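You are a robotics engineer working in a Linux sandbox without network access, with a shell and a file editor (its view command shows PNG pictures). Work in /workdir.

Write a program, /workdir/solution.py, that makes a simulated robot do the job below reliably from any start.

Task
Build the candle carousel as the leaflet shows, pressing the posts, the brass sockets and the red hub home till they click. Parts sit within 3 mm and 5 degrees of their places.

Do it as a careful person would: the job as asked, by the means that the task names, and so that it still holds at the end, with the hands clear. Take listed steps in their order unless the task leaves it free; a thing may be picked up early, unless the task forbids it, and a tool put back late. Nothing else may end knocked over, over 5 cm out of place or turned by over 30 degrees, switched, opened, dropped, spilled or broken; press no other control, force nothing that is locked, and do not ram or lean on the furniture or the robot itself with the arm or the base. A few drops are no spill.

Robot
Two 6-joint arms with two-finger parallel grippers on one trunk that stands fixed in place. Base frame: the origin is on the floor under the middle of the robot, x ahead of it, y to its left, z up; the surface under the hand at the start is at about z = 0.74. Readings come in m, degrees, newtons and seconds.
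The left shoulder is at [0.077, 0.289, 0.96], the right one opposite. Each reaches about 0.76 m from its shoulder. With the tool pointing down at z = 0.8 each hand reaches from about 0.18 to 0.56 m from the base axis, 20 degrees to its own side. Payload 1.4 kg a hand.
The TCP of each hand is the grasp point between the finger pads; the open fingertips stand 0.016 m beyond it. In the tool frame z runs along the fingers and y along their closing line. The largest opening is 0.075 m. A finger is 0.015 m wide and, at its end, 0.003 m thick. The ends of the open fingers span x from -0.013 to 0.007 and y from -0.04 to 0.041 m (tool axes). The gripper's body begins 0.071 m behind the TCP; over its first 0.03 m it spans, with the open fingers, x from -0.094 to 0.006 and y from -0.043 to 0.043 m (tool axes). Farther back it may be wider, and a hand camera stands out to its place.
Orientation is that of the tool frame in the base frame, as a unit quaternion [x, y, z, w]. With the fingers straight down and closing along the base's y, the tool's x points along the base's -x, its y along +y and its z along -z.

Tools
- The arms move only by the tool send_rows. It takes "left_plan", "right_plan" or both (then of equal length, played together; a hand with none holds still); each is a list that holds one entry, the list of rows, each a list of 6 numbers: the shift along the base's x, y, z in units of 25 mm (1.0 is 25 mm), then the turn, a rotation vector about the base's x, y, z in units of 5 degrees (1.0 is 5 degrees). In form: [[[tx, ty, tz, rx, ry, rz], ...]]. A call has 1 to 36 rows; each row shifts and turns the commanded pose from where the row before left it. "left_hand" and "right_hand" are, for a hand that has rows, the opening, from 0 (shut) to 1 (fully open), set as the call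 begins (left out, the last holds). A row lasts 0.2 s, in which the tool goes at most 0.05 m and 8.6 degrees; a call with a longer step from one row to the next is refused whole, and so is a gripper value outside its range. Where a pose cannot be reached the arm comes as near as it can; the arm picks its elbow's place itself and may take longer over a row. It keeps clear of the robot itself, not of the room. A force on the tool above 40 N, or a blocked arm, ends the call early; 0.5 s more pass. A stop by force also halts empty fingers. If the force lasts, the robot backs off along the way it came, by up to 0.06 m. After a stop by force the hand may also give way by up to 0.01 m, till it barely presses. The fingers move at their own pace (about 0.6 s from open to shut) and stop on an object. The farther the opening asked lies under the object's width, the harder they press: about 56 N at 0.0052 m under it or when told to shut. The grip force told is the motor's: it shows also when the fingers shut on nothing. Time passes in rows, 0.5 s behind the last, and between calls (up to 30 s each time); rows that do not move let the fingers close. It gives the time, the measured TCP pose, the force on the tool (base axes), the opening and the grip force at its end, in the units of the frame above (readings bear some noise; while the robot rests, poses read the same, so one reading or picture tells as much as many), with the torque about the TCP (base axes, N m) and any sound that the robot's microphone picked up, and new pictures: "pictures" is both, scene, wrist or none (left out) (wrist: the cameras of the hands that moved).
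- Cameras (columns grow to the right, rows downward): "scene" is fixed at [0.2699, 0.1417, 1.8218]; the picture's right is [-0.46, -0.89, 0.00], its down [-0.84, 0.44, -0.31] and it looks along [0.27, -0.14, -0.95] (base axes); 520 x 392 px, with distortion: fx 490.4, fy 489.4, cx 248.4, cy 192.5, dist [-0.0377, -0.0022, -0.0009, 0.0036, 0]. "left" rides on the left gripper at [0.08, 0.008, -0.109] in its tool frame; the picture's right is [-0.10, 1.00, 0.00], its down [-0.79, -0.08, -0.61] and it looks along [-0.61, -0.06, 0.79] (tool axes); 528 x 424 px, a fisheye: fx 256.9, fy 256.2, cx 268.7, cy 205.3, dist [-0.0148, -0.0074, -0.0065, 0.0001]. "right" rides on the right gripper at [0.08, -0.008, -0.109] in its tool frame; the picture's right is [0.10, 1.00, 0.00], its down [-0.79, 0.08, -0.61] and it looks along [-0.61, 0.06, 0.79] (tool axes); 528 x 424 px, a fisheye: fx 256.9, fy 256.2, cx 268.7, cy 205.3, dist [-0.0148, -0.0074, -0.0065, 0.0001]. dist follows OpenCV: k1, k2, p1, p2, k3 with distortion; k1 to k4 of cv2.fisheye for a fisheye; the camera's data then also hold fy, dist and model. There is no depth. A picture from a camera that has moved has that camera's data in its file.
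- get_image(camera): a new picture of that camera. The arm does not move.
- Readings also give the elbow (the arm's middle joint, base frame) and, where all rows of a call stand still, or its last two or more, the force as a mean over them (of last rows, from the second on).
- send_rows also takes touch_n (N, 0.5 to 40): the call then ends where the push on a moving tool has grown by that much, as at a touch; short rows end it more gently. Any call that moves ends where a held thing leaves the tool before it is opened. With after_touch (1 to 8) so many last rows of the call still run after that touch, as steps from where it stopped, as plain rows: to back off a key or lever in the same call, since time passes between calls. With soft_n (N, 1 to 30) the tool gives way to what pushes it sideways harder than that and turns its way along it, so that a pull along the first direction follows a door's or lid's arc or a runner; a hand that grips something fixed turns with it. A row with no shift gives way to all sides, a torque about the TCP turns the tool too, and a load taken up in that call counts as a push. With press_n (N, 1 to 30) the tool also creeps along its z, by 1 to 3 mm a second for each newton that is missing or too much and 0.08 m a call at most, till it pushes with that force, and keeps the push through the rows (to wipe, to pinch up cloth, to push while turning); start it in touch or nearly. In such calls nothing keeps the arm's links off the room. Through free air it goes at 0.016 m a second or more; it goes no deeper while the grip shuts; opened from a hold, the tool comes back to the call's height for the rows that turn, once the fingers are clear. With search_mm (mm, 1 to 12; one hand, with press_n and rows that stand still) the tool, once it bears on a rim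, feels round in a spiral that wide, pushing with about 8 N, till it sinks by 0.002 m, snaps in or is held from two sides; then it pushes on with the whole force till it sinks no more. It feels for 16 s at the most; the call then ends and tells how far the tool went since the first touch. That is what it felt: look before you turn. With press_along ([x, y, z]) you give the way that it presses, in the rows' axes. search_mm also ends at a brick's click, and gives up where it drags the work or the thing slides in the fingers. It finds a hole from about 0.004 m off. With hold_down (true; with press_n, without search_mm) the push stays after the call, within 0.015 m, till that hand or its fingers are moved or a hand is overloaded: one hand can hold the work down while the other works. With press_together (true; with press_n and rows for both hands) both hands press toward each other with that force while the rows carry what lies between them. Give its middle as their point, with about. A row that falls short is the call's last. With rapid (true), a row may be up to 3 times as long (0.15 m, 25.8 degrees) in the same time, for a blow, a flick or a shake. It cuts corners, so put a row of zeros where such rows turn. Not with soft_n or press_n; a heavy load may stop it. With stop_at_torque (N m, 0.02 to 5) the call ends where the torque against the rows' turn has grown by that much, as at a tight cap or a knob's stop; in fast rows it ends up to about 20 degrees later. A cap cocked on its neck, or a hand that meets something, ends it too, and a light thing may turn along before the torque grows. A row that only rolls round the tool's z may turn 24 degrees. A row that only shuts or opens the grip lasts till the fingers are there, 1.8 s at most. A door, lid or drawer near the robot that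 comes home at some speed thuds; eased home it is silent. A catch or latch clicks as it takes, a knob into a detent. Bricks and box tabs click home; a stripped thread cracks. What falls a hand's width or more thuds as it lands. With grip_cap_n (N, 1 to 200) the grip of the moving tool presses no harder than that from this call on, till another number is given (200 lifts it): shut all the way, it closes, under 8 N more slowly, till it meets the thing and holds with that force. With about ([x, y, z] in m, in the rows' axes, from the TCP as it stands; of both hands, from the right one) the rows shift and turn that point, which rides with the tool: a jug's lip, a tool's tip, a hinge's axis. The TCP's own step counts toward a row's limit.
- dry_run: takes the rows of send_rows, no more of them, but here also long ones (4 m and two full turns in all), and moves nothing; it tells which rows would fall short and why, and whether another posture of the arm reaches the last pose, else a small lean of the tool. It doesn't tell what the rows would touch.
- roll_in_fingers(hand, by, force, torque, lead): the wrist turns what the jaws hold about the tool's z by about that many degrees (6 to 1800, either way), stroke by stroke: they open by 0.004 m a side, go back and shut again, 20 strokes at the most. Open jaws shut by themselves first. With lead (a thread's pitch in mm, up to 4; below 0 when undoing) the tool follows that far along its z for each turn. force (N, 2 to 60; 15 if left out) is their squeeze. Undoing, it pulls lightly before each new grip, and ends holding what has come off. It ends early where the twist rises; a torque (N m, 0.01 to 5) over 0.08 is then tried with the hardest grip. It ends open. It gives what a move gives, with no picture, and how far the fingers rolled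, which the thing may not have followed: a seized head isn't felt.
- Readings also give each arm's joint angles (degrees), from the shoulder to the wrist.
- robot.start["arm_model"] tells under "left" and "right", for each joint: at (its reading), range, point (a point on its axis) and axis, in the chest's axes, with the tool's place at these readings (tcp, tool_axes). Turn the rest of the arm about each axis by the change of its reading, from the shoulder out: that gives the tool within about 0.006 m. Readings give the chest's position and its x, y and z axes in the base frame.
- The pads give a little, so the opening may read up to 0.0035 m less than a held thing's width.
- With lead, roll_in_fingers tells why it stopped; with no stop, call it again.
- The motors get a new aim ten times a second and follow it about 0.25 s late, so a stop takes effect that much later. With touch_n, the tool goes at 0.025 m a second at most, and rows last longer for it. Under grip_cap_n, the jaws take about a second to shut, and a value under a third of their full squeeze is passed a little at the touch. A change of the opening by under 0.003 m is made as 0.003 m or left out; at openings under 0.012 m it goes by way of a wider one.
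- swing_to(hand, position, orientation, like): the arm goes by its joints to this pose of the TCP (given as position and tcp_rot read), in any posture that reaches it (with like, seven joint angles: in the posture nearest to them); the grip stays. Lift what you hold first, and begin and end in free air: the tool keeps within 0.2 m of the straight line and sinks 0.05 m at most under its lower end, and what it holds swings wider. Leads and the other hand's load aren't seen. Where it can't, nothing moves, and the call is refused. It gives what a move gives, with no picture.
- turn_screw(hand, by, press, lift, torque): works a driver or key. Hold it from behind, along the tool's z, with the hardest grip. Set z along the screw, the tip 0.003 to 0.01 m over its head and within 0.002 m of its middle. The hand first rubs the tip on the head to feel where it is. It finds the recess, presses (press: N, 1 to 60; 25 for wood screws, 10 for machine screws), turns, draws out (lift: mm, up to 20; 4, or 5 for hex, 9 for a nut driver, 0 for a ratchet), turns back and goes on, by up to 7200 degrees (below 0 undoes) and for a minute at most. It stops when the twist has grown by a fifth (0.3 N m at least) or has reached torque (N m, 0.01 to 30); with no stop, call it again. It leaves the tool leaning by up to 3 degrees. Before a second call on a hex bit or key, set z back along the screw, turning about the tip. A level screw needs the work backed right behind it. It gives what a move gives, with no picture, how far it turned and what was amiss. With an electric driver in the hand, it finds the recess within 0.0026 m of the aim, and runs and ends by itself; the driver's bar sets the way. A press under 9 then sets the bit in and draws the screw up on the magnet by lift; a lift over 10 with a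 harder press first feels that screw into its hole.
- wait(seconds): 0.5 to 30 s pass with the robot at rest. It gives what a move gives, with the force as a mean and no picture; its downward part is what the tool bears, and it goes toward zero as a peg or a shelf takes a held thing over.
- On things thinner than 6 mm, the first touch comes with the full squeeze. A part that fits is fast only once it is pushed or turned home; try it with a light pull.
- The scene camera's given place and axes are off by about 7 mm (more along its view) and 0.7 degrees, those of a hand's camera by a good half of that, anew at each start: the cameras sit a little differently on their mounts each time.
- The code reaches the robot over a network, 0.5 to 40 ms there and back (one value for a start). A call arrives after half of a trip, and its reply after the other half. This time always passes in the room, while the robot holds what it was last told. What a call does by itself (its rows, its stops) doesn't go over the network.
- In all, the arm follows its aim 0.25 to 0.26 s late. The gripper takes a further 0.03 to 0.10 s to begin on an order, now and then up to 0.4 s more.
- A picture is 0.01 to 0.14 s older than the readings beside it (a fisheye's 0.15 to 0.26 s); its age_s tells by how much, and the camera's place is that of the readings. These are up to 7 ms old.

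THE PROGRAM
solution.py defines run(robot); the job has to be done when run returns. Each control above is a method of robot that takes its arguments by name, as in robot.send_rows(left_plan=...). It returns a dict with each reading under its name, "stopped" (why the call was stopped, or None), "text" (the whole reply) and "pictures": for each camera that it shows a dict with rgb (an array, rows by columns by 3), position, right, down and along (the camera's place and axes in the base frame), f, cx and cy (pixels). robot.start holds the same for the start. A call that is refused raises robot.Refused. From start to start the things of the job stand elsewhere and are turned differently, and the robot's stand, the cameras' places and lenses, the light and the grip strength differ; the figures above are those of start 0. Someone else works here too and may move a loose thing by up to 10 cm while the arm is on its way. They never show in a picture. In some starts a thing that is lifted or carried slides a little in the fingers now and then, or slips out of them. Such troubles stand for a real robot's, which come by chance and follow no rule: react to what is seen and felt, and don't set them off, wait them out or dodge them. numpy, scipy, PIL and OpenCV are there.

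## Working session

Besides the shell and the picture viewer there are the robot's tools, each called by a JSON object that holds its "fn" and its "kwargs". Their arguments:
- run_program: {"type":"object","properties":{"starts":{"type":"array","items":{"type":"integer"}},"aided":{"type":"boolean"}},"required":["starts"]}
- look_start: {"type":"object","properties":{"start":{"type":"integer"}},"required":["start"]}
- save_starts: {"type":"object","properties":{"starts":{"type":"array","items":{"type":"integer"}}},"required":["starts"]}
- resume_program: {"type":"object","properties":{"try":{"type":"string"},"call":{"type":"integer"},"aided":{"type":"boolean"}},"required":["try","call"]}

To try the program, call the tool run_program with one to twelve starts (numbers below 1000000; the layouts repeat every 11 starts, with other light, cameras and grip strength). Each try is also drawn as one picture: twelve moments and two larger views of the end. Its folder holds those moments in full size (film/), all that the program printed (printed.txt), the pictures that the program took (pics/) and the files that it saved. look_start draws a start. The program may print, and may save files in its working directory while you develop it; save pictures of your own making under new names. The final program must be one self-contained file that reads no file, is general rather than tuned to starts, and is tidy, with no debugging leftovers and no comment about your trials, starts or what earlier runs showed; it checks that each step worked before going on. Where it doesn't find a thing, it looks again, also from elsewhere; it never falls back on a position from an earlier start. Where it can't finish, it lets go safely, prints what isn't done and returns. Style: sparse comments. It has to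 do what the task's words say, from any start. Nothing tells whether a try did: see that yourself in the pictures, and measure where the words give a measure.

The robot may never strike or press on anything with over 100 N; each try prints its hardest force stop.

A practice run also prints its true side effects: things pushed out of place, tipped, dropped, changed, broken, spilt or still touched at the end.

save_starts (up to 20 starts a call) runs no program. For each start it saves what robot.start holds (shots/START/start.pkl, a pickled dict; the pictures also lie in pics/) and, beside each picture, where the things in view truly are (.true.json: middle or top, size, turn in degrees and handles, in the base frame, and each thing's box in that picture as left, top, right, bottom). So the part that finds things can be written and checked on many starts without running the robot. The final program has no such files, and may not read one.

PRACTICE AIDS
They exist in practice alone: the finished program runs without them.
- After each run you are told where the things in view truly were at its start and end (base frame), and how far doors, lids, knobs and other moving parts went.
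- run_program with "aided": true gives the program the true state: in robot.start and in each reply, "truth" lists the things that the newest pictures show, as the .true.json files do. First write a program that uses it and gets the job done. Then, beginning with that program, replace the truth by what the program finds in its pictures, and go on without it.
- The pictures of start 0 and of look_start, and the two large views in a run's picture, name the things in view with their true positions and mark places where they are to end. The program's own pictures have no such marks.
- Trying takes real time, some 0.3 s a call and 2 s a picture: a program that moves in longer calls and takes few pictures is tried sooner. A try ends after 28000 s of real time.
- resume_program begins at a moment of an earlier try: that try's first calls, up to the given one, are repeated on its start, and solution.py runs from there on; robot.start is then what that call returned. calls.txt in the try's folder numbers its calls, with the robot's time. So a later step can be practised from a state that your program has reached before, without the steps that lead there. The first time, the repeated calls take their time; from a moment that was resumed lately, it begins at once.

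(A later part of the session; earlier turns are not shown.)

```bash
cd /workdir; sed -n 272,337p src/60_bench.py; sed -n 1,160p src/70_job.py
```

```text
            arm.travel(postures[0])
        except NoWay:
            self.park(arm.other)
            arm.travel(postures[0])

    def outlooks(self, arm, marks, liking, postures, part):
        """Postures in which a hand's camera sees the marks, clear of the other arm's coming postures; and their merits.

        `liking` rates the lines of sight, given their directions and lengths."""
        n, middle, other, mount = 2500, marks.mean(0), arm.other, arm.camera.local()
        T = tool_turn(heading(middle - arm.chain.points[0]) + RANDOM.uniform(-1.3, 1.3, n), RANDOM.uniform(-0.1, 1.35, n))
        ray = unit(np.c_[RANDOM.uniform(-0.55, 0.1, n), RANDOM.uniform(-0.9, 0.9, n), np.ones(n)])
        T[:, :3, 3] = middle - (T[:, :3, :3] @ (mount[:3, 3] + ray * RANDOM.uniform(0.15, 0.34, (n, 1)))[..., None])[..., 0]
        T[0] = arm.pose()
        eyes = (T @ mount)[:, :3, 3]
        uv, seen = project(self.robot.start['pictures'][arm.side], apply(inverse(T @ mount), marks))
        merit = liking(unit(middle - eyes), norm(middle - eyes, axis=1)) * seen.all(1)
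        merit *= ramp(norm(uv.mean(1) - [265, 190], axis=1), 330, 120) * ramp(uv[..., 1].min(1), 20, 70)
        merit[0] *= 1.25
        order = np.argsort(-merit)[:1200]
        q, reach = arm.posture(T[order])
        k = np.flatnonzero((reach > 6 * DEG) & (q[:, 2] > 32 * DEG))[:400]
        order, q = order[k], q[k]
        merit[order] *= 0.7 + 0.3 * ramp(q[:, 2], 32 * DEG, 48 * DEG)
        now = other.q
        for posture in [other.true_joints(), *postures]:
            other.q = posture - other.error(posture)
            free = arm.clearance(q, cap=0.04) > np.where(order, 0.036, 0.031) if len(q) else []
            order, q = order[free], q[free]
        with left_out(arm, part):
            hidden = np.array([trace(self.world, other.camera, eyes[i], marks)[0].mean() for i in order[:60]])
        other.q = now
        return [(value, arm, posture) for value, posture in zip(merit[order[:60]] * (1 - hidden) ** 2, q)]

    def take_outlook(self, outlooks):
        """Moves a hand to the best of these outlooks that it gets to, and gives its arm."""
        for merit, arm, q in sorted(outlooks, key=lambda outlook: -outlook[0])[:3]:
            note('outlook', arm.side, merit, len(outlooks))
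            with suppress(NoWay):
                if np.abs(q - arm.true_joints()).max() > 0.5 * DEG:
                    arm.travel(q)
                return arm

    def watch(self, arm, marks, part, postures):
        """Sets the idle arm to see the marks across the working camera's line of sight in the last of its postures."""
        own = unit(marks.mean(0) - (arm.other.chain.forward(postures[-1])[0] @ arm.other.camera.local())[:3, 3])

        def liking(sight, length):
            return norm(np.cross(sight, own), axis=1) / (length + 0.1) * ramp(-sight[:, 2], 0.05, 0.3) * ramp(-sight[:, 2], 0.95, 0.5)

        watching = self.take_outlook(self.outlooks(arm, marks, liking, postures, part))
        if not watching:
            self.park(arm)
        return watching

    def peer_at(self, point, part, earlier=(), wide=False):
        """Takes a picture of a point with either hand: from above, or else across the earlier pictures' lines of sight."""
        def liking(sight, length):
            across = [ramp(norm(np.cross(sight, unit(point - shot.camera.pose()[:3, 3])), axis=1), 0, 0.85) for shot in earlier]
            slope = np.min(across, 0) * ramp(-sight[:, 2], 0.15, 0.4) if earlier else ramp(-sight[:, 2], 0.3, 1)
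            return slope * (ramp(length, 0.1, 0.26) if wide else 1 / length)

        marks = point + np.array([(0, 0, 8), (10, 0, 3), (-10, 0, 3), (0, 10, 3), (0, -10, 3)]) * MM
        arm = self.take_outlook([outlook for arm in self.arms.values() if norm(point - arm.chain.points[0]) < 0.8
                                 for outlook in self.outlooks(arm, marks, liking, [], part)])
        return [self.scan(arm.side).still()] if arm else []
# ---------------------------------------------------------------- taking and fitting

BEST_PLACE, BEST_YAW = np.array([0.46, -0.01]), 3 * DEG
SPIN_AT = {'tree': np.array([0, 0, 17.5]) * MM, 'vane': np.array([14, 0, 15]) * MM}


def grips_for(kind, pitches=range(24, 62, 2), rolls=(0,), backs=(0,)):
    """Tool poses in a part's frame: as the fingers come, once they have squared the part, and how each is liked."""
    best, options = 28 if kind.press else 38, []
    for (i, at), pitch, roll, back in product(enumerate(kind.grips), pitches, rolls if kind.turns else (0,), backs):
        tool, square = tool_turn(0.0, pitch * DEG) @ pose(-PAD - UP * (kind.back + back * MM)), 90 * round(roll / 90)
        dislike = 0.06 * min(abs(pitch - best), 40) + 0.5 * i + 0.2 * back + 0.04 * abs(roll - square)
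        options.append((*(place(*at) @ pose(turn=(r * DEG, 0, 0)) @ tool for r in (roll, square)), -dislike * MM))
    return [np.array(column) for column in zip(*options)]


def lying_grips(kind):
    return grips_for(kind, range(24, 74, 4), (0, -15, 15, -30, 30), (0, 2.5, 5))


class Fitter(Bench):
    """The handling of one part."""

    def __init__(self, robot):
        super().__init__(robot)
        self.pressed, self.drawn_to, self.refusals = set(), None, 0

    # -------------------------------------------------------- planning

    def rate(self, arm, part, at, grips, rise, fitting=False, press=False, span=60):
        """For each grip, the best of the part's equal turns at a pose: its merit and the part's pose."""
        kind = KINDS[part.kind]
        bearing = heading(at[:3, 3] - arm.chain.points[0]) - heading(at[:3, 0])
        turns = np.array(kind.turns or np.arange(-span, span + 1, 10))
        spots = at @ pose(turn=np.outer(turns * DEG + (0 if kind.turns else bearing), UP))
        tools = (spots[None] @ grips[:, None]).reshape(-1, 4, 4)
        merit, k = np.full(len(tools), -1.0), np.flatnonzero(tools[:, 2, 2] < -0.2)
        if len(k):
            (q, reach), (high, high_reach) = arm.posture(tools[k]), arm.posture(backed(tools[k], rise))
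            commands = q - arm.error(q)
            reach = np.min([reach, high_reach, (arm.leeway(commands) / (2 * MM) + 1) * DEG], 0)
            ease = -0.003 * np.abs(q[:, 4] - np.pi / 2) - 0.008 * ramp(high[:, 2], 60 * DEG, 20 * DEG)
            if fitting:
                # A stretched arm cannot be moved finely.
                reach = np.minimum(reach, q[:, 2] - (22 if part.kind == 'vane' else 37) * DEG)
                ease -= 0.014 * (part.kind == 'vane') * ramp((high - arm.error(high))[:, 2], 46 * DEG, 35 * DEG)
            if press:
                # The command of a hard push lies far beyond the tool.
                reach = np.minimum(reach, 72 * DEG - q[:, 3])
                ease -= 0.4 * np.maximum(0.012 - arm.leeway(commands + arm.give(arm.chain.jacobian(q), -28 * UP)), 0)
            ease -= 0.005 * ramp(reach, 12 * DEG, 3 * DEG)
            k, q, high, ease = (a[reach > 3 * DEG] for a in (k, q, high, ease))
        if len(k):
            with left_out(part, self.fence):
                gaps = [arm.room(q + (high - q) * t, kind.opening, cap=0.016) for t in (0, 0.5, 1)]
            merit[k] = ease + np.min(gaps, 0) + 0.3 * np.mean(gaps, 0)
        merit = merit.reshape(len(grips), -1)
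        points = apply(inverse(grips), np.vstack([s.balls[:, :3] for s in part.solids]))
        own = np.min([s.distance(points).min(1) for s in arm.solids], 0)
        return np.minimum(merit.max(1), own + 0.005), spots[merit.argmax(1)]

    def plan(self, arm, part, goal, press=False):
        """The grip, in the part's frame, that leaves most room both where the part is and at its goal; and that room."""
        kind, lying = KINDS[part.kind], part.pose()[2, 2] < 0.97
        (grips, held, liking), span = (lying_grips(kind), 180) if lying else (grips_for(kind), 60)
        taking, spots = self.rate(arm, part, part.pose(), grips, 0.03, span=span)
        fitting, k = np.full(len(grips), -1.0), (taking >= -5 * MM) & (overhang(part, held) < (0 if press else 1))
        k[taking.argmax()] |= not k.any()
        fitting[k] = self.rate(arm, part, goal, held[k], kind.depth + 0.015, True, press)[0]
        taking = np.minimum(taking, 4 * MM if lying else 1)
        i = (np.minimum(taking, fitting) + 0.2 * (taking + fitting) + liking).argmax()
        note('plan', part.kind, i, taking[i] * 1000, fitting[i] * 1000)
        return inverse(part.pose()) @ spots[i] @ grips[i], min(taking[i], fitting[i])

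    def firm(self, part):
        return overhang(part, inverse(part.local())) < 2.5 * MM

    def aim(self, arm, part, host, seat):
        """The seat, turned to suit the grip that the hand has; None if no turn suits it."""
        kind, grip = KINDS[part.kind], inverse(part.local())
        ahead = place(yaw=0 if kind.turns else -heading(-grip[:3, 0]) / DEG)
        press = kind.press and host.rides_on(self.base)
        merit, spots = self.rate(arm, part, host.pose() @ seat, (ahead @ grip)[None], kind.depth + 0.015, True, press)
        note('aim', merit * 1000, grip[2, 0])
        # The camera has to see the part from the side.
        if merit[0] > -6 * MM and grip[2, 0] < -0.1 and (self.firm(part) or not press):
            return inverse(host.pose()) @ spots[0] @ ahead

    def way_in(self, arm, poses):
        """Postures for these tool poses, led by the roomy one from which a straight line goes to the first."""
        q, reach = arm.posture(np.array(poses))
        if reach.min() < -2 * DEG:
            raise Trouble(f'the {arm.side} arm cannot reach that far')
        return np.vstack([arm.way_out(q[0], arm.room), q])

    # -------------------------------------------------------- taking

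    def grasp(self, arm, part, grip):
        kind, home = KINDS[part.kind], self.root(part)
        fallen = home is part and not self.stands(part)

        def above(height):
            return backed(part.pose() @ grip, height)

        arm.withdraw()
        arm.set_width(kind.opening)
        self.go(arm, self.way_in(arm, [above(0.022), above(0)]))
        self.look(arm.side, part)
        seen = self.shares.get(part, 0.4)
        arm.line(above(0.022))
        self.look(arm.side, part)
        if max(seen, self.shares.get(part, 0.5)) < (0.45 if fallen else 0.3):
            self.lose(part)
            raise Trouble(f'the {part.kind} is not in its place')
        arm.settle(above(0.02), PAD, np.array([1, 1, 0.2, 0.05, 0.05, 0.05]), 2 * MM)
        arm.line(above(0.001), 0.03)
        for height in (0, 1.5 * MM, 3 * MM):
            self.look(arm.side, part)
            arm.settle(above(height), PAD, np.array([1, 1, 0.7, 0.04, 0.04, 0.04]), 1 * MM)
            note('grip miss', arm.miss(above(0), PAD) * U)
            held = inverse(arm.pose()) @ part.pose()
            arm.set_width(0)
            note('width', arm.width)
            if abs(arm.width + MM - kind.width) < (3 * MM if home is not part else 0.5 * kind.width + 2 * MM):
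                break
            arm.set_width(kind.opening)
            home.loosen(spread(2, 0, 0, 1))
            if fallen:
                self.lose(part)
            if fallen or height > 2 * MM:
                raise Trouble(f'the {part.kind} was not gripped')
        # The pads centre the part and square it to themselves.
        spot = min((np.array(at[:3]) * MM for at in kind.grips), key=lambda at: norm(at - apply(grip, PAD)))
        across = np.round(0.72 * grip[:3, 1]) if kind.turns else held[1, :3] * [1, 1, 0]
        square = pose(turn=np.cross(held[:3, :3] @ unit(across), [0, 1, 0])) @ held
        part.put(arm, shifted(square, apply(held, spot) * [1, 0, 1] - apply(square, spot)),
                 spread(0, 0, 0, 3 * (part.kind in HOLE_PERIOD)))
        self.slide(part)
        self.refusals = 0
        if home is not part:
            home.loosen(spread(2, 0, 0, 1))

    def draw_vane(self, arm, part, seat):
        """Eases a vane's peg out of the rack. A drooping vane jams there, so its blade is raised first."""
        rack, start, peg = self.things['rack'], arm.pose(), part.pose() @ place(z=-8)
        for tilt in (3, 4.5, 2, 3.5, 5.5):
            upright = peg @ pose(turn=(0, -tilt * DEG, 0)) @ inverse(peg) @ start
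            arm.line(shifted(upright, UP * MM), 0.01, free=False)
            arm.line(shifted(upright, UP * 0.013), 0.015, free=False)
            saved, spot = self.world.save(), apply(inverse(rack.pose()), peg[:3, 3])
            rack.loosen(spread(3, 4, 2, 2))
            self.fit(self.shot(arm.side), rack.group())
            rise = apply(rack.pose(), spot)[2] - peg[2, 3]
            self.world.restore(saved)
            note('drawn', tilt, rise * 1000, arm.miss(upright, PAD) * U)
            if rise < 4 * MM:
                return
            arm.line(start, 0.015, free=False)
        self.release(arm, part, rack, seat)
        raise Trouble('the vane sticks in the rack')
```

```bash
cd /workdir; cat src/50_arm.py
```

```text
# ---------------------------------------------------------------- moving

class Trouble(Exception):
    """A step went otherwise than planned."""


class Blocked(Trouble):
    """The arm met more resistance than the robot allows."""


class NoWay(Trouble):
    """No free path was found; nothing has moved."""


class NoRoom(Trouble):
    """No grip suits both the place where a part is and its goal."""


class Lost(Trouble):
    """A part was sought everywhere in vain."""


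EASY = np.array([0, 30, 80, 40, 90, 0]) * DEG
SHOULDER = np.eye(6)[1]
FULL_WIDTH = 0.075
PAD = np.array([0, 0, 7 * MM])
ROOMY = 0.033


def tool_turn(yaw, pitch):
    """Fingers down, then leant forward by `pitch` toward the heading `yaw`; both may be arrays."""
    T = np.tile(np.eye(4), np.shape(yaw) + (1, 1))
    T[..., :3, :3] = Rotation.from_euler('ZY', np.stack([yaw, -np.asarray(pitch)], -1)).as_matrix()
    return T @ DOWN


def backed(tools, distance):
    """Tool poses drawn back upward, within the plane between the fingers."""
    across = tools[..., :3, 1]
    return shifted(tools, unit(UP - across * across[..., 2:]) * distance)


class Arm(Hand):
    """Moves a hand in spite of its joints' friction and softness."""
    STIFFNESS = np.array([80, 80, 80, 10, 10, 10])
    # The lead that a sliding joint's command needs: when bare, for each N m of load, and against gravity.
    FRICTION = np.array([[0.36, 0.45, 0.67, 1.24, 1.12, 0.9], [0, 0.13, 0.08, 0.2, 0.2, 0.15],
                         [0, -0.03, -0.03, -0.2, -0.25, -0.07]]) * DEG
    DRIFT = np.diag(spread(0.15, 0.15, 0.03, 0.03) ** 2)

    def __init__(self, world, side, robot):
        super().__init__(world, side, robot.start)
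        self.robot, self.other = robot, None
        self.breakaway = np.array([[0, 0.2, 0.1, 0, 0, 0]] * 2) * DEG
        self.command, self.doubt = self.q.copy(), 50 * self.DRIFT
        self.clicked = self.gripping = False

    def friction(self, q):
        return self.FRICTION[0] + self.FRICTION[1] * np.abs(self.model.weight(q))

    def idle(self, q):
        """The command under which the joints rest at q without strain."""
        return q + self.FRICTION[2] * self.model.weight(q)

    def send(self, commands, **options):
        """Plays joint commands as rows, one row to each if it is near enough."""
        path = [self.command]
        for command in np.clip(commands, self.chain.low + 0.5 * DEG, self.chain.high - 0.5 * DEG):
            A, B = self.model.forward(np.array([path[-1], command]))[0]
            count = int(max(norm(B[:3, 3] - A[:3, 3]) / 0.04, norm(turn_between(A, B)) / (7 * DEG))) + 1
            path += list(np.linspace(path[-1], command, count + 1)[1:])
        T = self.model.forward(np.array(path))[0]
        shifts = np.diff(T[:, :3, 3], axis=0)
        rows = np.c_[shifts / 0.025, turn_between(T[:-1], T[1:]) / (5 * DEG)].tolist()
        for first in range(0, len(rows), 36):
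            try:
                reply = self.robot.send_rows(**{self.side + '_plan': [rows[first:first + 36]]}, **options)
            except self.robot.Refused as refusal:
                self.command = path[first]
                raise Trouble(f'a move was refused: {refusal}') from refusal
            self.read(reply)
            self.other.read(reply)
            self.doubt = self.doubt + self.DRIFT
            self.clicked |= any(sound in str(reply.get('heard')) for sound in ('snap', 'click'))
            if reply['stopped']:
                self.command, self.doubt = self.q.copy(), 400 * self.DRIFT
                blocked = 'blocked' in reply['stopped'] or 'force' in reply['stopped']
                raise (Blocked if blocked else Trouble)(reply['stopped'])
            short = re.search(r'\(row (\d+): ([^;]*); short by ([\d.]+) m', reply['text'])
            if short:
                i = first + int(short[1]) - 1
                share = max(1 - float(short[3]) / (norm(shifts[i]) + 1e-6), 0)
                self.command, self.doubt = path[i] + share * (path[i + 1] - path[i]), 400 * self.DRIFT
                raise Blocked(f'the {self.side} arm fell short: {short[2]}')
        self.command = path[-1]

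    def reckon(self, way):
        """Joints that slid to rest this way tell where the robot's slowly drifting command really stands."""
        per_twist = np.linalg.inv(self.model.jacobian(self.q))
        H = per_twist[way != 0]
        over = (self.idle(self.q) + way * self.friction(self.q) - self.command)[way != 0]
        gain = self.doubt @ H.T @ np.linalg.inv(H @ self.doubt @ H.T + (0.22 * DEG) ** 2 * np.eye(len(H)))
        self.command = self.command + per_twist @ gain @ np.clip(over, -1.2 * DEG, 1.2 * DEG)
        self.doubt = self.doubt - gain @ H @ self.doubt

    def follow(self, path, free=True, force=np.zeros(3)):
        """Runs through true postures, a row to each, leading every joint by its friction."""
        path = np.vstack([self.true_joints(), path])
        steps = np.diff(path, axis=0)
        way = np.sign(steps) * (np.abs(steps).sum(0) > 0.15 * DEG)
        readings = path[1:] - self.error(path[1:]) - self.world.x[self.scatter]
        commands = self.idle(readings) + way * (self.friction(readings) + self.LASH) + self.give(self.rates(PAD), force)
        self.send(np.vstack([commands, commands[-1]]))
        if free:
            self.reckon(way[-1] * (np.abs(steps[-4:].sum(0)) > 0.8 * DEG))

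    def swing(self, q, pace=1.0):
        """A straight move in joint space."""
        start = self.true_joints()
        T = self.chain.forward(np.linspace(start, q, 9))[0]
        length = norm(np.diff(T[:, :3, 3], axis=0), axis=1).sum() + 0.25 * norm(turn_between(T[:-1], T[1:]), axis=1).sum()
        seconds = max(length / 0.2, np.abs(q - start).max() / (25 * DEG))
        self.follow(start + (q - start) * eased(seconds / pace)[:, None])

    def line(self, goal, speed=0.06, **options):
        """A straight move of the tool, slowed where it asks much of the joints."""
        T, q = self.pose(), self.true_joints()
        shift, turn = goal[:3, 3] - T[:3, 3], turn_between(T, goal)
        length = max(norm(shift) + 0.15 * norm(turn), 0.25 * np.abs(self.chain.solve(goal, q)[0] - q).max())
        self.glide(np.array([shifted(pose(turn=turn * t) @ shifted(T, -T[:3, 3]), T[:3, 3] + shift * t)
                             for t in eased(length / speed)]), **options)

    def glide(self, poses, **options):
        path, reached = self.chain.solve(poses, self.true_joints())
        reached = np.cumprod(reached & (path[:, 2] > 12 * DEG)) > 0
        if reached.mean() < 0.5:
            raise Trouble(f'the {self.side} arm cannot reach that far')
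        self.follow(path[reached], **options)

    def nudge(self, change):
        """Moves the joints by fractions of a degree, with a short pulse past their friction."""
        way, before = np.sign(change), self.q
        size = np.abs(change + (way * self.LASH - self.play)) * (way != 0)
        size = np.minimum(size, 0.6 * DEG)
        which = ((way > 0).astype(int), np.arange(6))
        push = self.friction(before) + self.breakaway[which] + np.sqrt(5 * DEG * size)
        self.send(self.idle(before) + way * np.array([push, size, size]))
        moved = self.q - before
        lack = np.sqrt(5 * DEG * size) - np.sqrt(5 * DEG * np.maximum(moved * way, 0))
        self.breakaway[which] = np.clip(self.breakaway[which] + 0.3 * lack * (way != 0), -0.9 * DEG, 1.4 * DEG)
        self.reckon(np.sign(moved) * (way == 0) * (np.abs(moved) > 0.6 * DEG))

    def miss(self, goal, point):
        """The shift of a point of the tool, and the turn, that remain to the goal."""
        T = self.pose()
        return np.r_[apply(goal, point) - apply(T, point), turn_between(T, goal)]

    def rates(self, point):
        return self.chain.jacobian(self.true_joints(), apply(self.pose(), point))

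    def fall(self, point):
        """The shift and turn, for each metre of descent, when the shoulder alone lowers a point of the tool."""
        way = self.rates(point)[:, 1]
        return way / -way[2]

    def settle(self, goal, point, weights, within, falling=False):
        """Nudges a point of the tool onto its goal or, if `falling`, onto the line along which it will fall there."""
        for _ in range(7):
            miss, J = self.miss(goal, point), self.rates(point)
            used = np.arange(6) > (2 if falling else 0)
            if falling:
                miss, J = miss + self.fall(point) * miss[2], J + np.outer(self.fall(point), J[2])
            miss, J = miss * weights, J * weights[:, None]
            for _ in range(5):
                A = J * used
                change = np.linalg.solve(A.T @ A + 0.03 ** 2 * np.eye(6), A.T @ miss)
                effect = np.where(used, np.abs(change) * norm(J, axis=0), 1)
                if effect.min() > 0.3 * MM:
                    break
                used[effect.argmin()] = False
            if norm(J @ (change * used)) < within:
                return
            self.nudge(0.8 * change * used)

    def give(self, rates, force):
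        """How far the joint commands must lead for a point that moves at these rates to bear with a force."""
        return force @ rates[..., :3, :] * (1 / self.STIFFNESS + self.SAG)

    def dip(self, point, depth):
        """Lowers a point by the shoulder alone; the other joints stick, so that it keeps to its line."""
        lead = self.friction(self.q)[1] + 0.3 * DEG + depth / -self.rates(point)[2, 1] * np.r_[0, eased(depth / 0.012), 1]
        self.send(self.idle(self.q) + np.outer(lead, SHOULDER))

    def wiggle(self, point, down=4.0, sideways=1.5):
        """Bears down lightly while pushing round in a circle, to work a peg off a rim and into its hole."""
        friction, rates = self.friction(self.q), self.rates(point)
        lead = self.give(rates, -down * UP) + friction * SHOULDER
        rows = [0.5 * lead * SHOULDER, lead * [1, 1, 0.5, 0.3, 0.3, 0.3], lead]
        for angle in np.arange(1, 13) * 55 * DEG:
            push = self.give(rates, sideways * np.array([np.cos(angle), np.sin(angle), 0]))
            rows.append(lead + push + np.clip(3 * push, -friction, friction) * [0, 0, 0, 1, 1, 0])
        self.send(self.idle(self.q) + np.array(rows + [lead, 0.5 * lead, 0.3 * friction * SHOULDER]))

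    def push(self, point, force):
        """One stroke: bears straight down at a point of the tool and eases off again. True if something clicked."""
        rest, rates = self.idle(self.q), self.rates(point)
        give = self.give(rates, -force * UP)
        rows = int(np.clip(norm(rates[:3] @ give) / 0.014, 3, 21))
        share = np.r_[np.linspace(0, 1, rows + 1)[1:], 1, 1, np.linspace(1, 0, rows // 2 + 2)[1:]]
        try:
            self.send(rest + give * share[:, None])
        except Blocked:
            self.send(np.linspace(self.command, rest, 5)[1:])
        note('push', force, self.pose()[:3, 3] * 1000, self.clicked)
        return self.clicked

    def set_width(self, width):
        self.send(self.idle(self.q)[None])
        self.gripping = width == 0
        self.send(self.command[None], **{self.side + '_hand': float(np.clip(width / FULL_WIDTH, 0, 1))})

    def reach(self, q):
        """How far the joints are from the ends of their useful ranges."""
        low = np.maximum(self.chain.low, np.array([-90, -90, 18, -90, 15, -180]) * DEG)
        high = np.minimum(self.chain.high, np.array([90, 180, 168, 90, 165, 180]) * DEG)
        return np.minimum(q - low, high - q).min(-1)

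    def leeway(self, commands):
        """How far the commanded camera stays from the zone around the trunk that the robot refuses to enter."""
        eye = (self.model.forward(commands)[0] @ self.camera.nominal)[..., :3, 3]
        over = eye[..., [0, 2]] - [0.165, 0.84]
        return norm(np.maximum(over, 0), axis=-1) + np.minimum(over.max(-1), 0) - 0.025

    def posture(self, targets):
        """Postures for tool poses, and the reach that each has to spare."""
        bearing = np.arctan2(*(targets[..., :2, 3] - self.chain.points[0, :2]).T[::-1])
        q, reached = self.chain.solve(targets, EASY - np.eye(6)[0] * np.asarray(bearing)[..., None])
        return q, np.where(reached, self.reach(q), -1)

    def clearance(self, q, width=None, cap=0.03, floor=TABLE):
        """The least gap, up to `cap`, between the arm with its load and all else, for a stack of postures."""
        T = self.chain.forward(q)[0]
        width = self.width if width is None else width
        carried = [(self, np.eye(4))] + [(f, pose((0, s * width / 2, 0))) for f, s in zip(self.fingers, (-1, 1))]
        carried += [(b, b.local()) for b in self.world.bodies if b.parent is self and b.kind in KINDS and b.known]
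        things = [(s, b.pose()) for b in self.world.bodies if b.present() and not b.rides_on(self) for s in b.solids if s.hides]
        middles, sizes = np.array([apply(B, s.middle) for s, B in things]), np.array([s.size for s, _ in things])
        other_balls, other_radii = self.other.links(self.other.true_joints())
        other_radii = other_radii + (0.01 if self.other.known else -1)
        balls, radii = self.links(q)
        gap = np.minimum(cap, (norm(balls[:, :, None] - other_balls, axis=-1) - radii[:, None] - other_radii).min((1, 2)))
        gap = np.minimum(gap, (balls[..., 2] - radii).min(1) - floor)
        near = norm(balls[:, :, None] - middles, axis=-1).min((0, 1)) < sizes + 0.05 + cap
        for solid, B in [t for t, n in zip(things, near) if n]:
            gap = np.minimum(gap, (solid.distance(apply(inverse(B), balls)) - radii).min(1))
        for body, local in carried:
            for solid in body.solids:
                if not solid.hides:
                    continue
                S = T @ local
                middle, points = apply(S, solid.middle[None]), apply(S, solid.balls[:, :3])
                fingertip = body.kind == 'finger' and solid is body.solids[0]
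                gap = np.minimum(gap, points[..., 2].min(1) - floor + (4 * MM if fingertip else 0 if body.kind in KINDS else -5 * MM))
                gap = np.minimum(gap, (solid.distance(apply(inverse(S), other_balls)) - other_radii).min(1))
                near = norm(middle - middles, axis=-1) - sizes - solid.size < gap[:, None]
                for j in np.flatnonzero(near.any(0)):
                    k, (other, B) = np.flatnonzero(near[:, j]), things[j]
                    k = k[other.distance(apply(inverse(B), middle[k, 0])) - solid.size < gap[k]]
                    if len(k):
                        there = other.distance(apply(inverse(B), points[k])) - solid.balls[:, 3]
                        back = solid.distance(apply(inverse(S[k]) @ B, other.balls[:, :3])) - other.balls[:, 3]
                        gap[k] = np.minimum(gap[k], np.minimum(there.min(1), back.min(1)))
        return gap

    def room(self, *args, **options):
        """The clearance once the other arm is out of the way."""
        with left_out(self.other):
            return self.clearance(*args, **options)

    def crowded(self, q):
        """Whether the other arm is in the way of any of these postures."""
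        rest = [b for b in self.world.bodies if not b.rides_on(self) and not b.rides_on(self.other)]
        with left_out(*rest):
            return self.clearance(q, floor=0).min() < 0.029

    def way_out(self, q, gauge):
        """The posture that ends the best straight line from a tight posture into the open."""
        T, start = self.chain.forward(q)[0], gauge(q[None], cap=0.04)[0]
        back = -unit((T[:3, 2] + 0.3 * unit(T[:3, 3] - self.chain.points[0])) * [1, 1, 0])
        ways = unit(np.array([up * UP + away * back + aside * np.cross(UP, back) for up in (0, 0.4, 1)
                              for away in (-0.4, 0, 0.4, 1) for aside in (-0.5, 0, 0.5) if up or away or aside]))
        paths, costs, options = np.tile(q, (len(ways), 1)), np.zeros(len(ways)), [(10 * max(ROOMY - start, 0), q)]
        for distance in np.r_[0.004, np.arange(0.01, 0.16, 0.01)] if start < ROOMY else ():
            paths, reached = self.chain.solve(shifted(np.tile(T, (len(ways), 1, 1)), ways * distance), paths, 6)
            gaps = gauge(paths, cap=0.04)
            costs = costs + 0.002 + 0.25 * np.maximum(ROOMY - gaps, 0) + 20 * np.maximum(start - 0.5 * MM - gaps, 0)
            costs += 0.02 * ramp(paths[:, 2], 42 * DEG, 20 * DEG)
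            k = np.flatnonzero(reached & (self.reach(paths) > min(self.reach(q), 2 * DEG) - DEG))
            options += zip(costs[k] + 10 * np.maximum(ROOMY - gaps[k], 0), paths[k])
            k = k[costs[k] < min(cost for cost, _ in options)]
            ways, paths, costs = ways[k], paths[k], costs[k]
            if not len(k):
                break
        return min(options, key=lambda option: option[0])[1]

    def withdraw(self):
        """Leaves a tight spot; straight up at first if the hand or its load touches something."""
        q = self.true_joints()
        if self.clearance(q[None])[0] < MM:
            poses = np.array([shifted(self.pose(), UP * rise) for rise in np.arange(0.01, 0.07, 0.01)])
            self.line(poses[self.clearance(self.chain.solve(poses, q)[0], cap=0.003).argmax()], 0.03, free=False)
        goal = self.chain.forward(self.way_out(self.true_joints(), self.clearance))[0]
        if norm(self.miss(goal, PAD)[:3]) > 2 * MM:
            note('withdraw', self.miss(goal, PAD)[:3] * 1000)
            self.line(goal)

    def waypoints(self, ends, count):
        """Roomy postures above and behind the two ends of a way."""
        T = self.chain.forward(ends)[0][np.arange(count) % 2]
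        back = unit((T[:, :3, 3] - self.chain.points[0]) * [1, 1, 0] + 0.6 * T[:, :3, 2] * [1, 1, 0])
        size = RANDOM.uniform(0.1, 1, (count, 1)) ** 0.5
        shift = RANDOM.uniform(0, 0.26, (count, 1)) * UP - RANDOM.uniform(0, 0.24, (count, 1)) * back
        q = self.chain.solve(shifted(T, size * (shift + RANDOM.normal(0, 0.025, (count, 3)))), ends[np.arange(count) % 2], 8)[0]
        q += (ends.mean(0) - q) * np.clip(RANDOM.normal(0, 0.5, (count, 1)), 0, 1) * [1, 0, 0, 0, 1, 1] * size
        q = np.clip(q, self.chain.low + 4 * DEG, np.minimum(self.chain.high - 4 * DEG, 148 * DEG))
        q[:, 2] = np.maximum(q[:, 2], 42 * DEG)
        return q[(self.clearance(q) > 0.027) & (self.chain.forward(q)[0][:, 0, 3] > 0.2)]

    def travel(self, goal):
        """Goes to a posture by the shortest roomy way."""
        self.withdraw()
        nodes = np.array([self.true_joints(), goal])
        tight, ends, lacks = self.clearance(nodes), self.chain.forward(nodes)[0][:, :3, 3], {}

        def lack(i, j):
            if (i, j) not in lacks:
                q = np.linspace(nodes[i], nodes[j], int(np.abs(nodes[j] - nodes[i]).max() / (1.5 * DEG)) + 4)
                away = norm(self.chain.forward(q)[0][:, None, :3, 3] - ends, axis=-1)
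                wanted = np.minimum((tight + 0.15 * away).min(1) - 3 * MM, 0.026)
                lacks[i, j] = ((wanted - self.clearance(q)) / np.maximum(wanted, 2 * MM)).max()
            return lacks[i, j]

        for count, allowed in ((0, 0), (24, 0), (24, 0.15), (30, 0.3), (40, 0.5), (60, 0.7)):
            if count:
                nodes = np.vstack([nodes, self.waypoints(nodes[:2], count)])
            cost = 0.25 + norm((nodes[:, None] - nodes) * [1, 1, 0.8, 0.5, 0.4, 0.2], axis=-1)
            for i, j in [edge for edge, value in lacks.items() if value > allowed]:
                cost[i, j] = cost[j, i] = 0
            for _ in range(60):
                previous, route = dijkstra(cost, indices=0, return_predecessors=True)[1], [1]
                while previous[route[0]] >= 0:
                    route.insert(0, previous[route[0]])
                if route[0] != 0:
                    break
                blocked = next(((i, j) for i, j in zip(route, route[1:]) if lack(*sorted((i, j))) > allowed), None)
                if blocked is None:
                    note('route', len(route), allowed, len(lacks))
                    for i in route[1:]:
                        self.swing(nodes[i], 1 - allowed)
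                    return
                cost[blocked] = cost[blocked[::-1]] = 0
                for i in set(blocked) - {0, 1}:
                    cost[i] += 0.12 * (cost[i] > 0)
        raise NoWay(f'the {self.side} arm finds no free way')


def eased(seconds):
    t = np.linspace(0, 1, max(int(np.ceil(seconds / 0.2 * 1.25)), 2) + 1)[1:]
    return 0.5 * t + 0.5 * t * t * (3 - 2 * t)
```

```bash
cd /workdir; cat src/30_world.py; cat dev/t59.py; cd dev; export OMP_NUM_THREADS=1; python3 t59.py socket 031 033 | tail -70
```

```text
# ---------------------------------------------------------------- what is known

class World:
    """The filter's state: small corrections to nominal poses and joint readings."""

    def __init__(self):
        self.x, self.P = np.zeros(0), np.zeros((0, 0))
        self.bodies, self.focus = [], np.zeros(3)

    def add(self, sd):
        first = len(self.x)
        self.x = np.r_[self.x, np.zeros(len(sd))]
        self.P = np.pad(self.P, (0, len(sd)))
        k = np.arange(first, len(self.x))
        self.P[k, k] = np.square(sd)
        return k

    def save(self):
        return self.x.copy(), self.P.copy(), [(b, b.parent, b.nominal, b.known) for b in self.bodies]

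    def restore(self, saved):
        self.x, self.P = saved[0].copy(), saved[1].copy()
        for body, *state in saved[2]:
            body.parent, body.nominal, body.known = state


class Body:
    """A rigid thing, posed relative to its parent."""

    def __init__(self, world, kind, solids=(), parent=None, nominal=np.eye(4), sd=None):
        self.world, self.kind, self.solids, self.parent, self.nominal = world, kind, solids, parent, nominal
        self.k = None if sd is None else world.add(sd)
        self.known = True
        world.bodies.append(self)

    def local(self):
        if self.k is None:
            return self.nominal
        x = self.world.x[self.k]
        return self.nominal @ pose(x[:3], x[3:])

    def pose(self):
        return self.local() if self.parent is None else self.parent.pose() @ self.local()

    def jacobian(self):
        """The twist, about the base origin, for a change of the state."""
        J = np.zeros((6, len(self.world.x))) if self.parent is None else self.parent.jacobian()
        if self.k is not None:
            J[:, self.k] += adjoint(self.pose())
        return J

    def put(self, parent, nominal, sd, about=None):
        """Starts afresh at this pose."""
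        self.parent, self.nominal, self.known = parent, nominal, True
        self.world.x[self.k] = 0
        self.world.P[self.k] = self.world.P[:, self.k] = 0
        self.loosen(sd, about)

    def loosen(self, sd, about=None):
        """Adds doubt, given in base axes or in the frame `about` on the body."""
        T = self.pose()
        A = adjoint(inverse(T) @ pose(T[:3, 3]) if about is None else about) * sd
        self.world.P[np.ix_(self.k, self.k)] += A @ A.T

    def corners(self):
        return np.vstack([np.vstack([s.a, s.b]) for s in self.solids])

    def rides_on(self, other):
        return self is other or self.parent is not None and self.parent.rides_on(other)

    def group(self):
        return [b for b in self.world.bodies if b.rides_on(self) and b.solids]

    def present(self):
        return self.known and (self.parent is None or self.parent.present())


class Chain:
    """An arm's kinematics; every method also takes a stack of postures."""
    JOINTS = [0, 1, 3, 4, 5, 6]

    def __init__(self, model, chest, root=lambda: np.eye(4)):
        self.root = root
        self.at = np.array(model['at'])[self.JOINTS] * DEG
        self.low, self.high = np.array(model['range'])[self.JOINTS].T * DEG
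        self.points = np.array(model['point'])[self.JOINTS] + chest
        self.axes = unit(np.array(model['axis'])[self.JOINTS])
        self.tool = pose(np.array(model['tcp']) + chest, Rotation.from_matrix(np.transpose(model['tool_axes'])).as_rotvec())
        self.twists = np.zeros((6, 4, 4))
        self.twists[:, :3, :3] = np.cross(np.eye(3), self.axes[:, None])
        self.twists[:, :3, 3] = np.cross(self.points, self.axes)

    def forward(self, q):
        """The tool's pose, and a point on and the direction of each joint's axis."""
        angle = (q - self.at)[..., None, None]
        T = np.eye(4) + np.sin(angle) * self.twists + (1 - np.cos(angle)) * (self.twists @ self.twists)
        T[..., 0, :, :] = self.root() @ T[..., 0, :, :]
        for j in range(1, 6):
            T[..., j, :, :] = T[..., j - 1, :, :] @ T[..., j, :, :]
        R = T[..., :3, :3]
        points = (R @ self.points[..., None])[..., 0] + T[..., :3, 3]
        return T[..., 5, :, :] @ self.tool, points, (R @ self.axes[..., None])[..., 0]

    def jacobian(self, q, point=None):
        T, points, axes = self.forward(q)
        point = T[..., None, :3, 3] if point is None else point
        return np.swapaxes(np.concatenate([np.cross(axes, point - points), axes], -1), -1, -2)

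    def solve(self, target, q, rounds=25):
        q = np.array(np.broadcast_to(q, target.shape[:-2] + (6,)))
        for _ in range(rounds):
            T, J = self.forward(q)[0], self.jacobian(q)
            error = np.concatenate([target[..., :3, 3] - T[..., :3, 3], turn_between(T, target)], -1)
            if np.abs(error).max() < 1e-6:
                break
            Jt = np.swapaxes(J, -1, -2)
            step = np.linalg.solve(Jt @ J + 1e-5 * np.eye(6), Jt @ error[..., None])[..., 0]
            q = np.clip(q + step / np.maximum(np.abs(step).max(-1, keepdims=True) / 0.4, 1), self.low, self.high)
        return q, np.abs(error).max(-1) < 1e-4

    def weight(self, q):
        """A rough gravity torque at each joint."""
        T, points, axes = self.forward(q)
        hand = T[..., :3, 3] + T[..., :3, :3] @ [-0.04, 0, -0.1]
        middles = np.concatenate([(points[..., 1:5, :] + points[..., 2:, :]) / 2, hand[..., None, :]], -2)
        carried = np.triu(np.ones((6, 6)))[:, 1:] * [1.4, 1.0, 0.45, 0.35, 0.8]
        moment = carried @ middles - carried.sum(1)[:, None] * points
        return (axes * np.cross(moment, -9.81 * UP)).sum(-1)


class Hand(Body):
    """Where an arm's hand truly is: the joint readings plus offsets, sag and backlash.

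    `model` is the arm as the robot reckons it. `chain` is the true one, whose root is such that the two nearly agree
    in the home posture."""
    SAG = np.array([0, 0.04, 0.045, 0.35, 0.62, 0]) * DEG
    LASH = np.array([0.155, 0, 0, 0.065, 0.12, 0.073]) * DEG
    SCATTER = np.array([0.14, 0.07, 0.06, 0.09, 0.13, 0.12]) * DEG
    MEMORY = np.array([0.3, 3, 3, 3, 1.5, 1.5]) * DEG

    def __init__(self, world, side, start):
        self.side, build = side, (start['arm_model'][side], np.array(start['chest position']))
        self.model, self.chain = Chain(*build), Chain(*build, self.root)
        self.home = self.model.solve(shifted(DOWN, (0.28, self.model.points[0, 1], 0.88)), self.model.at, 60)[0]
        self.slack = world.add(np.full(3, 2 * MM))
        self.offsets = world.add(np.array([0.7, 0.7, 0.7, 2.6, 2.2, 2.5]) * DEG)
        self.sags = world.add(np.array([0, 0.04, 0.05, 0.15, 0.3, 0.2]) * DEG)
        self.scatter = world.add(self.SCATTER)
        self.q, self.play = self.joints(start), np.zeros(6)
        self.cached_root = self.cached = None, None
        mount = inverse(self.model.forward(self.q)[0]) @ camera_pose(start['pictures'][side])
        super().__init__(world, 'hand', hand_solids(mount[:3, 3]))
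        self.camera = Body(world, 'camera', (), self, mount, spread(2.8, 5.5, 0.35, 0.35))
        self.fingers = [Body(world, 'finger', finger_solids(s), self) for s in (-1, 1)]
        self.read(start)

    def joints(self, reply):
        """The joint readings, refined by the finer reading of the tool's position."""
        q = np.array(reply[self.side + '_joint angles'])[Chain.JOINTS] * DEG
        J = self.model.jacobian(q)[:3]
        error = np.array(reply[self.side + '_position']) - self.model.forward(q)[0][:3, 3]
        return q + J.T @ np.linalg.solve(J @ J.T + 0.004 * np.eye(3), error)

    def read(self, reply):
        q = self.joints(reply)
        change = q - self.q
        self.q, self.play = q, np.clip(self.play + change, -self.LASH, self.LASH)
        keep = np.exp(-(np.abs(change) + 0.05 * np.abs(change).max()) / self.MEMORY)
        world, k = self.world, self.scatter
        world.x[k] *= keep
        world.P[k] *= keep[:, None]
        world.P[:, k] *= keep
        world.P[k, k] += (1 - keep ** 2) * self.SCATTER ** 2
        self.width = reply[self.side + '_width']
        for finger, s in zip(self.fingers, (-1, 1)):
            finger.nominal = pose((0, s * self.width / 2, 0))

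    def error(self, q):
        """True minus read joint angles in posture q, apart from backlash and scatter."""
        x = self.world.x
        return x[self.offsets] + (self.SAG + x[self.sags]) * self.model.weight(q)

    def true_joints(self):
        return self.q + self.error(self.q) + self.world.x[self.scatter] - self.play

    def root(self):
        x = self.world.x
        key = x[self.slack[0]:self.scatter[0]].tobytes()
        if key != self.cached_root[0]:
            true = self.home + self.error(self.home)
            ideal, sagged, off = self.model.forward(np.array([self.home, true - x[self.offsets], true]))[0]
            raised = ideal @ inverse(sagged)
            self.cached_root = key, shifted(raised, x[self.slack] + (ideal - raised @ off)[:3, 3])
        return self.cached_root[1]

    def local(self):
        key = self.q.tobytes() + self.world.x[self.slack[0]:self.scatter[-1] + 1].tobytes()
        if key != self.cached[0]:
            self.cached = key, self.chain.forward(self.true_joints())[0]
        return self.cached[1]

    def jacobian(self):
        q = np.array([self.true_joints(), self.home])
        twists, weights = self.chain.jacobian(q, np.zeros(3)), self.model.weight(q)
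        J = np.zeros((6, len(self.world.x)))
        J[:, self.offsets] = J[:, self.scatter] = twists[0]
        J[:3, self.offsets] -= self.model.jacobian(self.home)[:3]
        J[:3, self.slack] = np.eye(3)
        J[:, self.sags] = twists[0] * weights[0] - twists[1] * weights[1]
        return J

    def links(self, q):
        """Balls around the arm from the wrist up to the shoulder."""
        p = self.chain.forward(q)[1]
        balls = [(p[..., 4, :], 0.038), ((p[..., 4, :] + p[..., 3, :]) / 2, 0.04)]
        balls += [(p[..., j, :] + (p[..., j - 1, :] - p[..., j, :]) * t, 0.05) for j in (3, 2) for t in np.arange(5) / 5]
        return np.stack([b for b, _ in balls], -2), np.array([r for _, r in balls])


@contextmanager
def left_out(*bodies):
    """Reckons as if these bodies were not there."""
    known = [body.known for body in bodies]
    for body in bodies:
        body.known = False
    try:
        yield
    finally:
        for body, was in zip(bodies, known):
            body.known = was


@contextmanager
def supposed(body, parent, nominal):
    """Reckons as if a body stood there."""
    saved = body.world.save()
    body.put(parent, nominal, np.zeros(6))
    try:
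        yield
    finally:
        body.world.restore(saved)


def camera_pose(picture):
    axes = np.c_[picture['right'], picture['down'], picture['along']]
    return pose(picture['position'], Rotation.from_matrix(axes).as_rotvec())


import glob,re,sys,collections
import numpy as np
kind0=sys.argv[1]; rows=[]
for d in sorted(sum((glob.glob('/workdir/runs/'+p+'*') for p in sys.argv[2:]),[])):
    try: lines=[l for l in open(d+'/notes.txt') if '  fit' not in l]
    except Exception: continue
    kind=None; cur=None
    for l in lines:
        w=l.replace('[',' ').replace(']',' ').split()
        if len(w)<2: continue
        if w[1]=='STEP': kind,idx=w[3],w[2]
        if kind!=kind0: continue
        if w[1]=='aligned': cur=dict(run=d[-11:],idx=idx,p=[],before=None)
        if cur is None: continue
        if w[1] in('dip','wiggle','pushed'): cur['before']=[float(v) for v in w[2:5]]
        if w[1]=='down': cur['down']=[float(v) for v in w[2:5]]; cur['p'].append('|')
        if w[1]=='push': cur['p'].append(w[2]+('!' if w[-1]=='True' else ''))
        if w[1]=='seated': cur['end']=[float(v) for v in w[2:5]]; rows.append(cur); cur=None
print(len(rows),collections.Counter((r['idx'],r['p'][-1]) for r in rows))
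for r in rows:
    if (r['p'][-1] not in('19!','25!','|') if kind0 in('socket','post','hub') else r['end'][2]<-2): print(r['run'],r['idx'],' '.join(r['p']),r['before'],r['down'],r['end'])
for idx in sorted({r['idx'] for r in rows}):
    k=[r for r in rows if r['idx']==idx]
    print(idx,*[f"{n} {np.mean([r[n] for r in k],0).round(1)}±{np.std([r[n] for r in k],0).round(1)}" for n in('before','down','end')])
57 Counter({('7', '19!'): 10, ('8', '19!'): 9, ('7', '|'): 8, ('8', '|'): 8, ('9', '19!'): 8, ('9', '25!'): 7, ('8', '25!'): 2, ('9', '30!'): 2, ('9', '35'): 2, ('9', '|'): 1})
031_start71 9 | 19 25 30! [1.1, 0.1, 3.8] [-1.3, -2.7, -5.9] [0.56, -1.46, 1.31]
033_start76 9 | 19 25 30! [0.7, 0.3, 3.7] [-0.9, -3.5, -6.4] [0.5, 0.5, 2.2]
033_start79 9 19 | 19 25 30 35 [1.0, 1.2, 5.3] [-0.5, -2.1, -4.0] [-1.3, -0.1, -4.2]
033_start80 9 19 | 19 25 30 35 [1.7, 2.9, 5.2] [2.5, 0.4, -3.5] [1.4, 3.9, -2.5]
7 before [-0.4  0.4  6.4]±[0.4 0.9 2.5] down [-0.2  0.4 -3.5]±[0.6 0.9 2. ] end [-0.5  0.6 -1. ]±[0.4 0.9 0.7]
8 before [ 0.8 -0.1  6.6]±[0.7 1.  2.1] down [ 0.5  0.2 -3. ]±[1.  1.1 1.8] end [ 0.7  0.3 -1.2]±[0.9 1.  0.7]
9 before [0.7 0.6 5.2]±[1.4 1.1 1. ] down [ 0.6 -1.1 -4.2]±[1.4 1.4 1.3] end [ 0.8  0.1 -0.9]±[1.1 1.2 1.3]
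```

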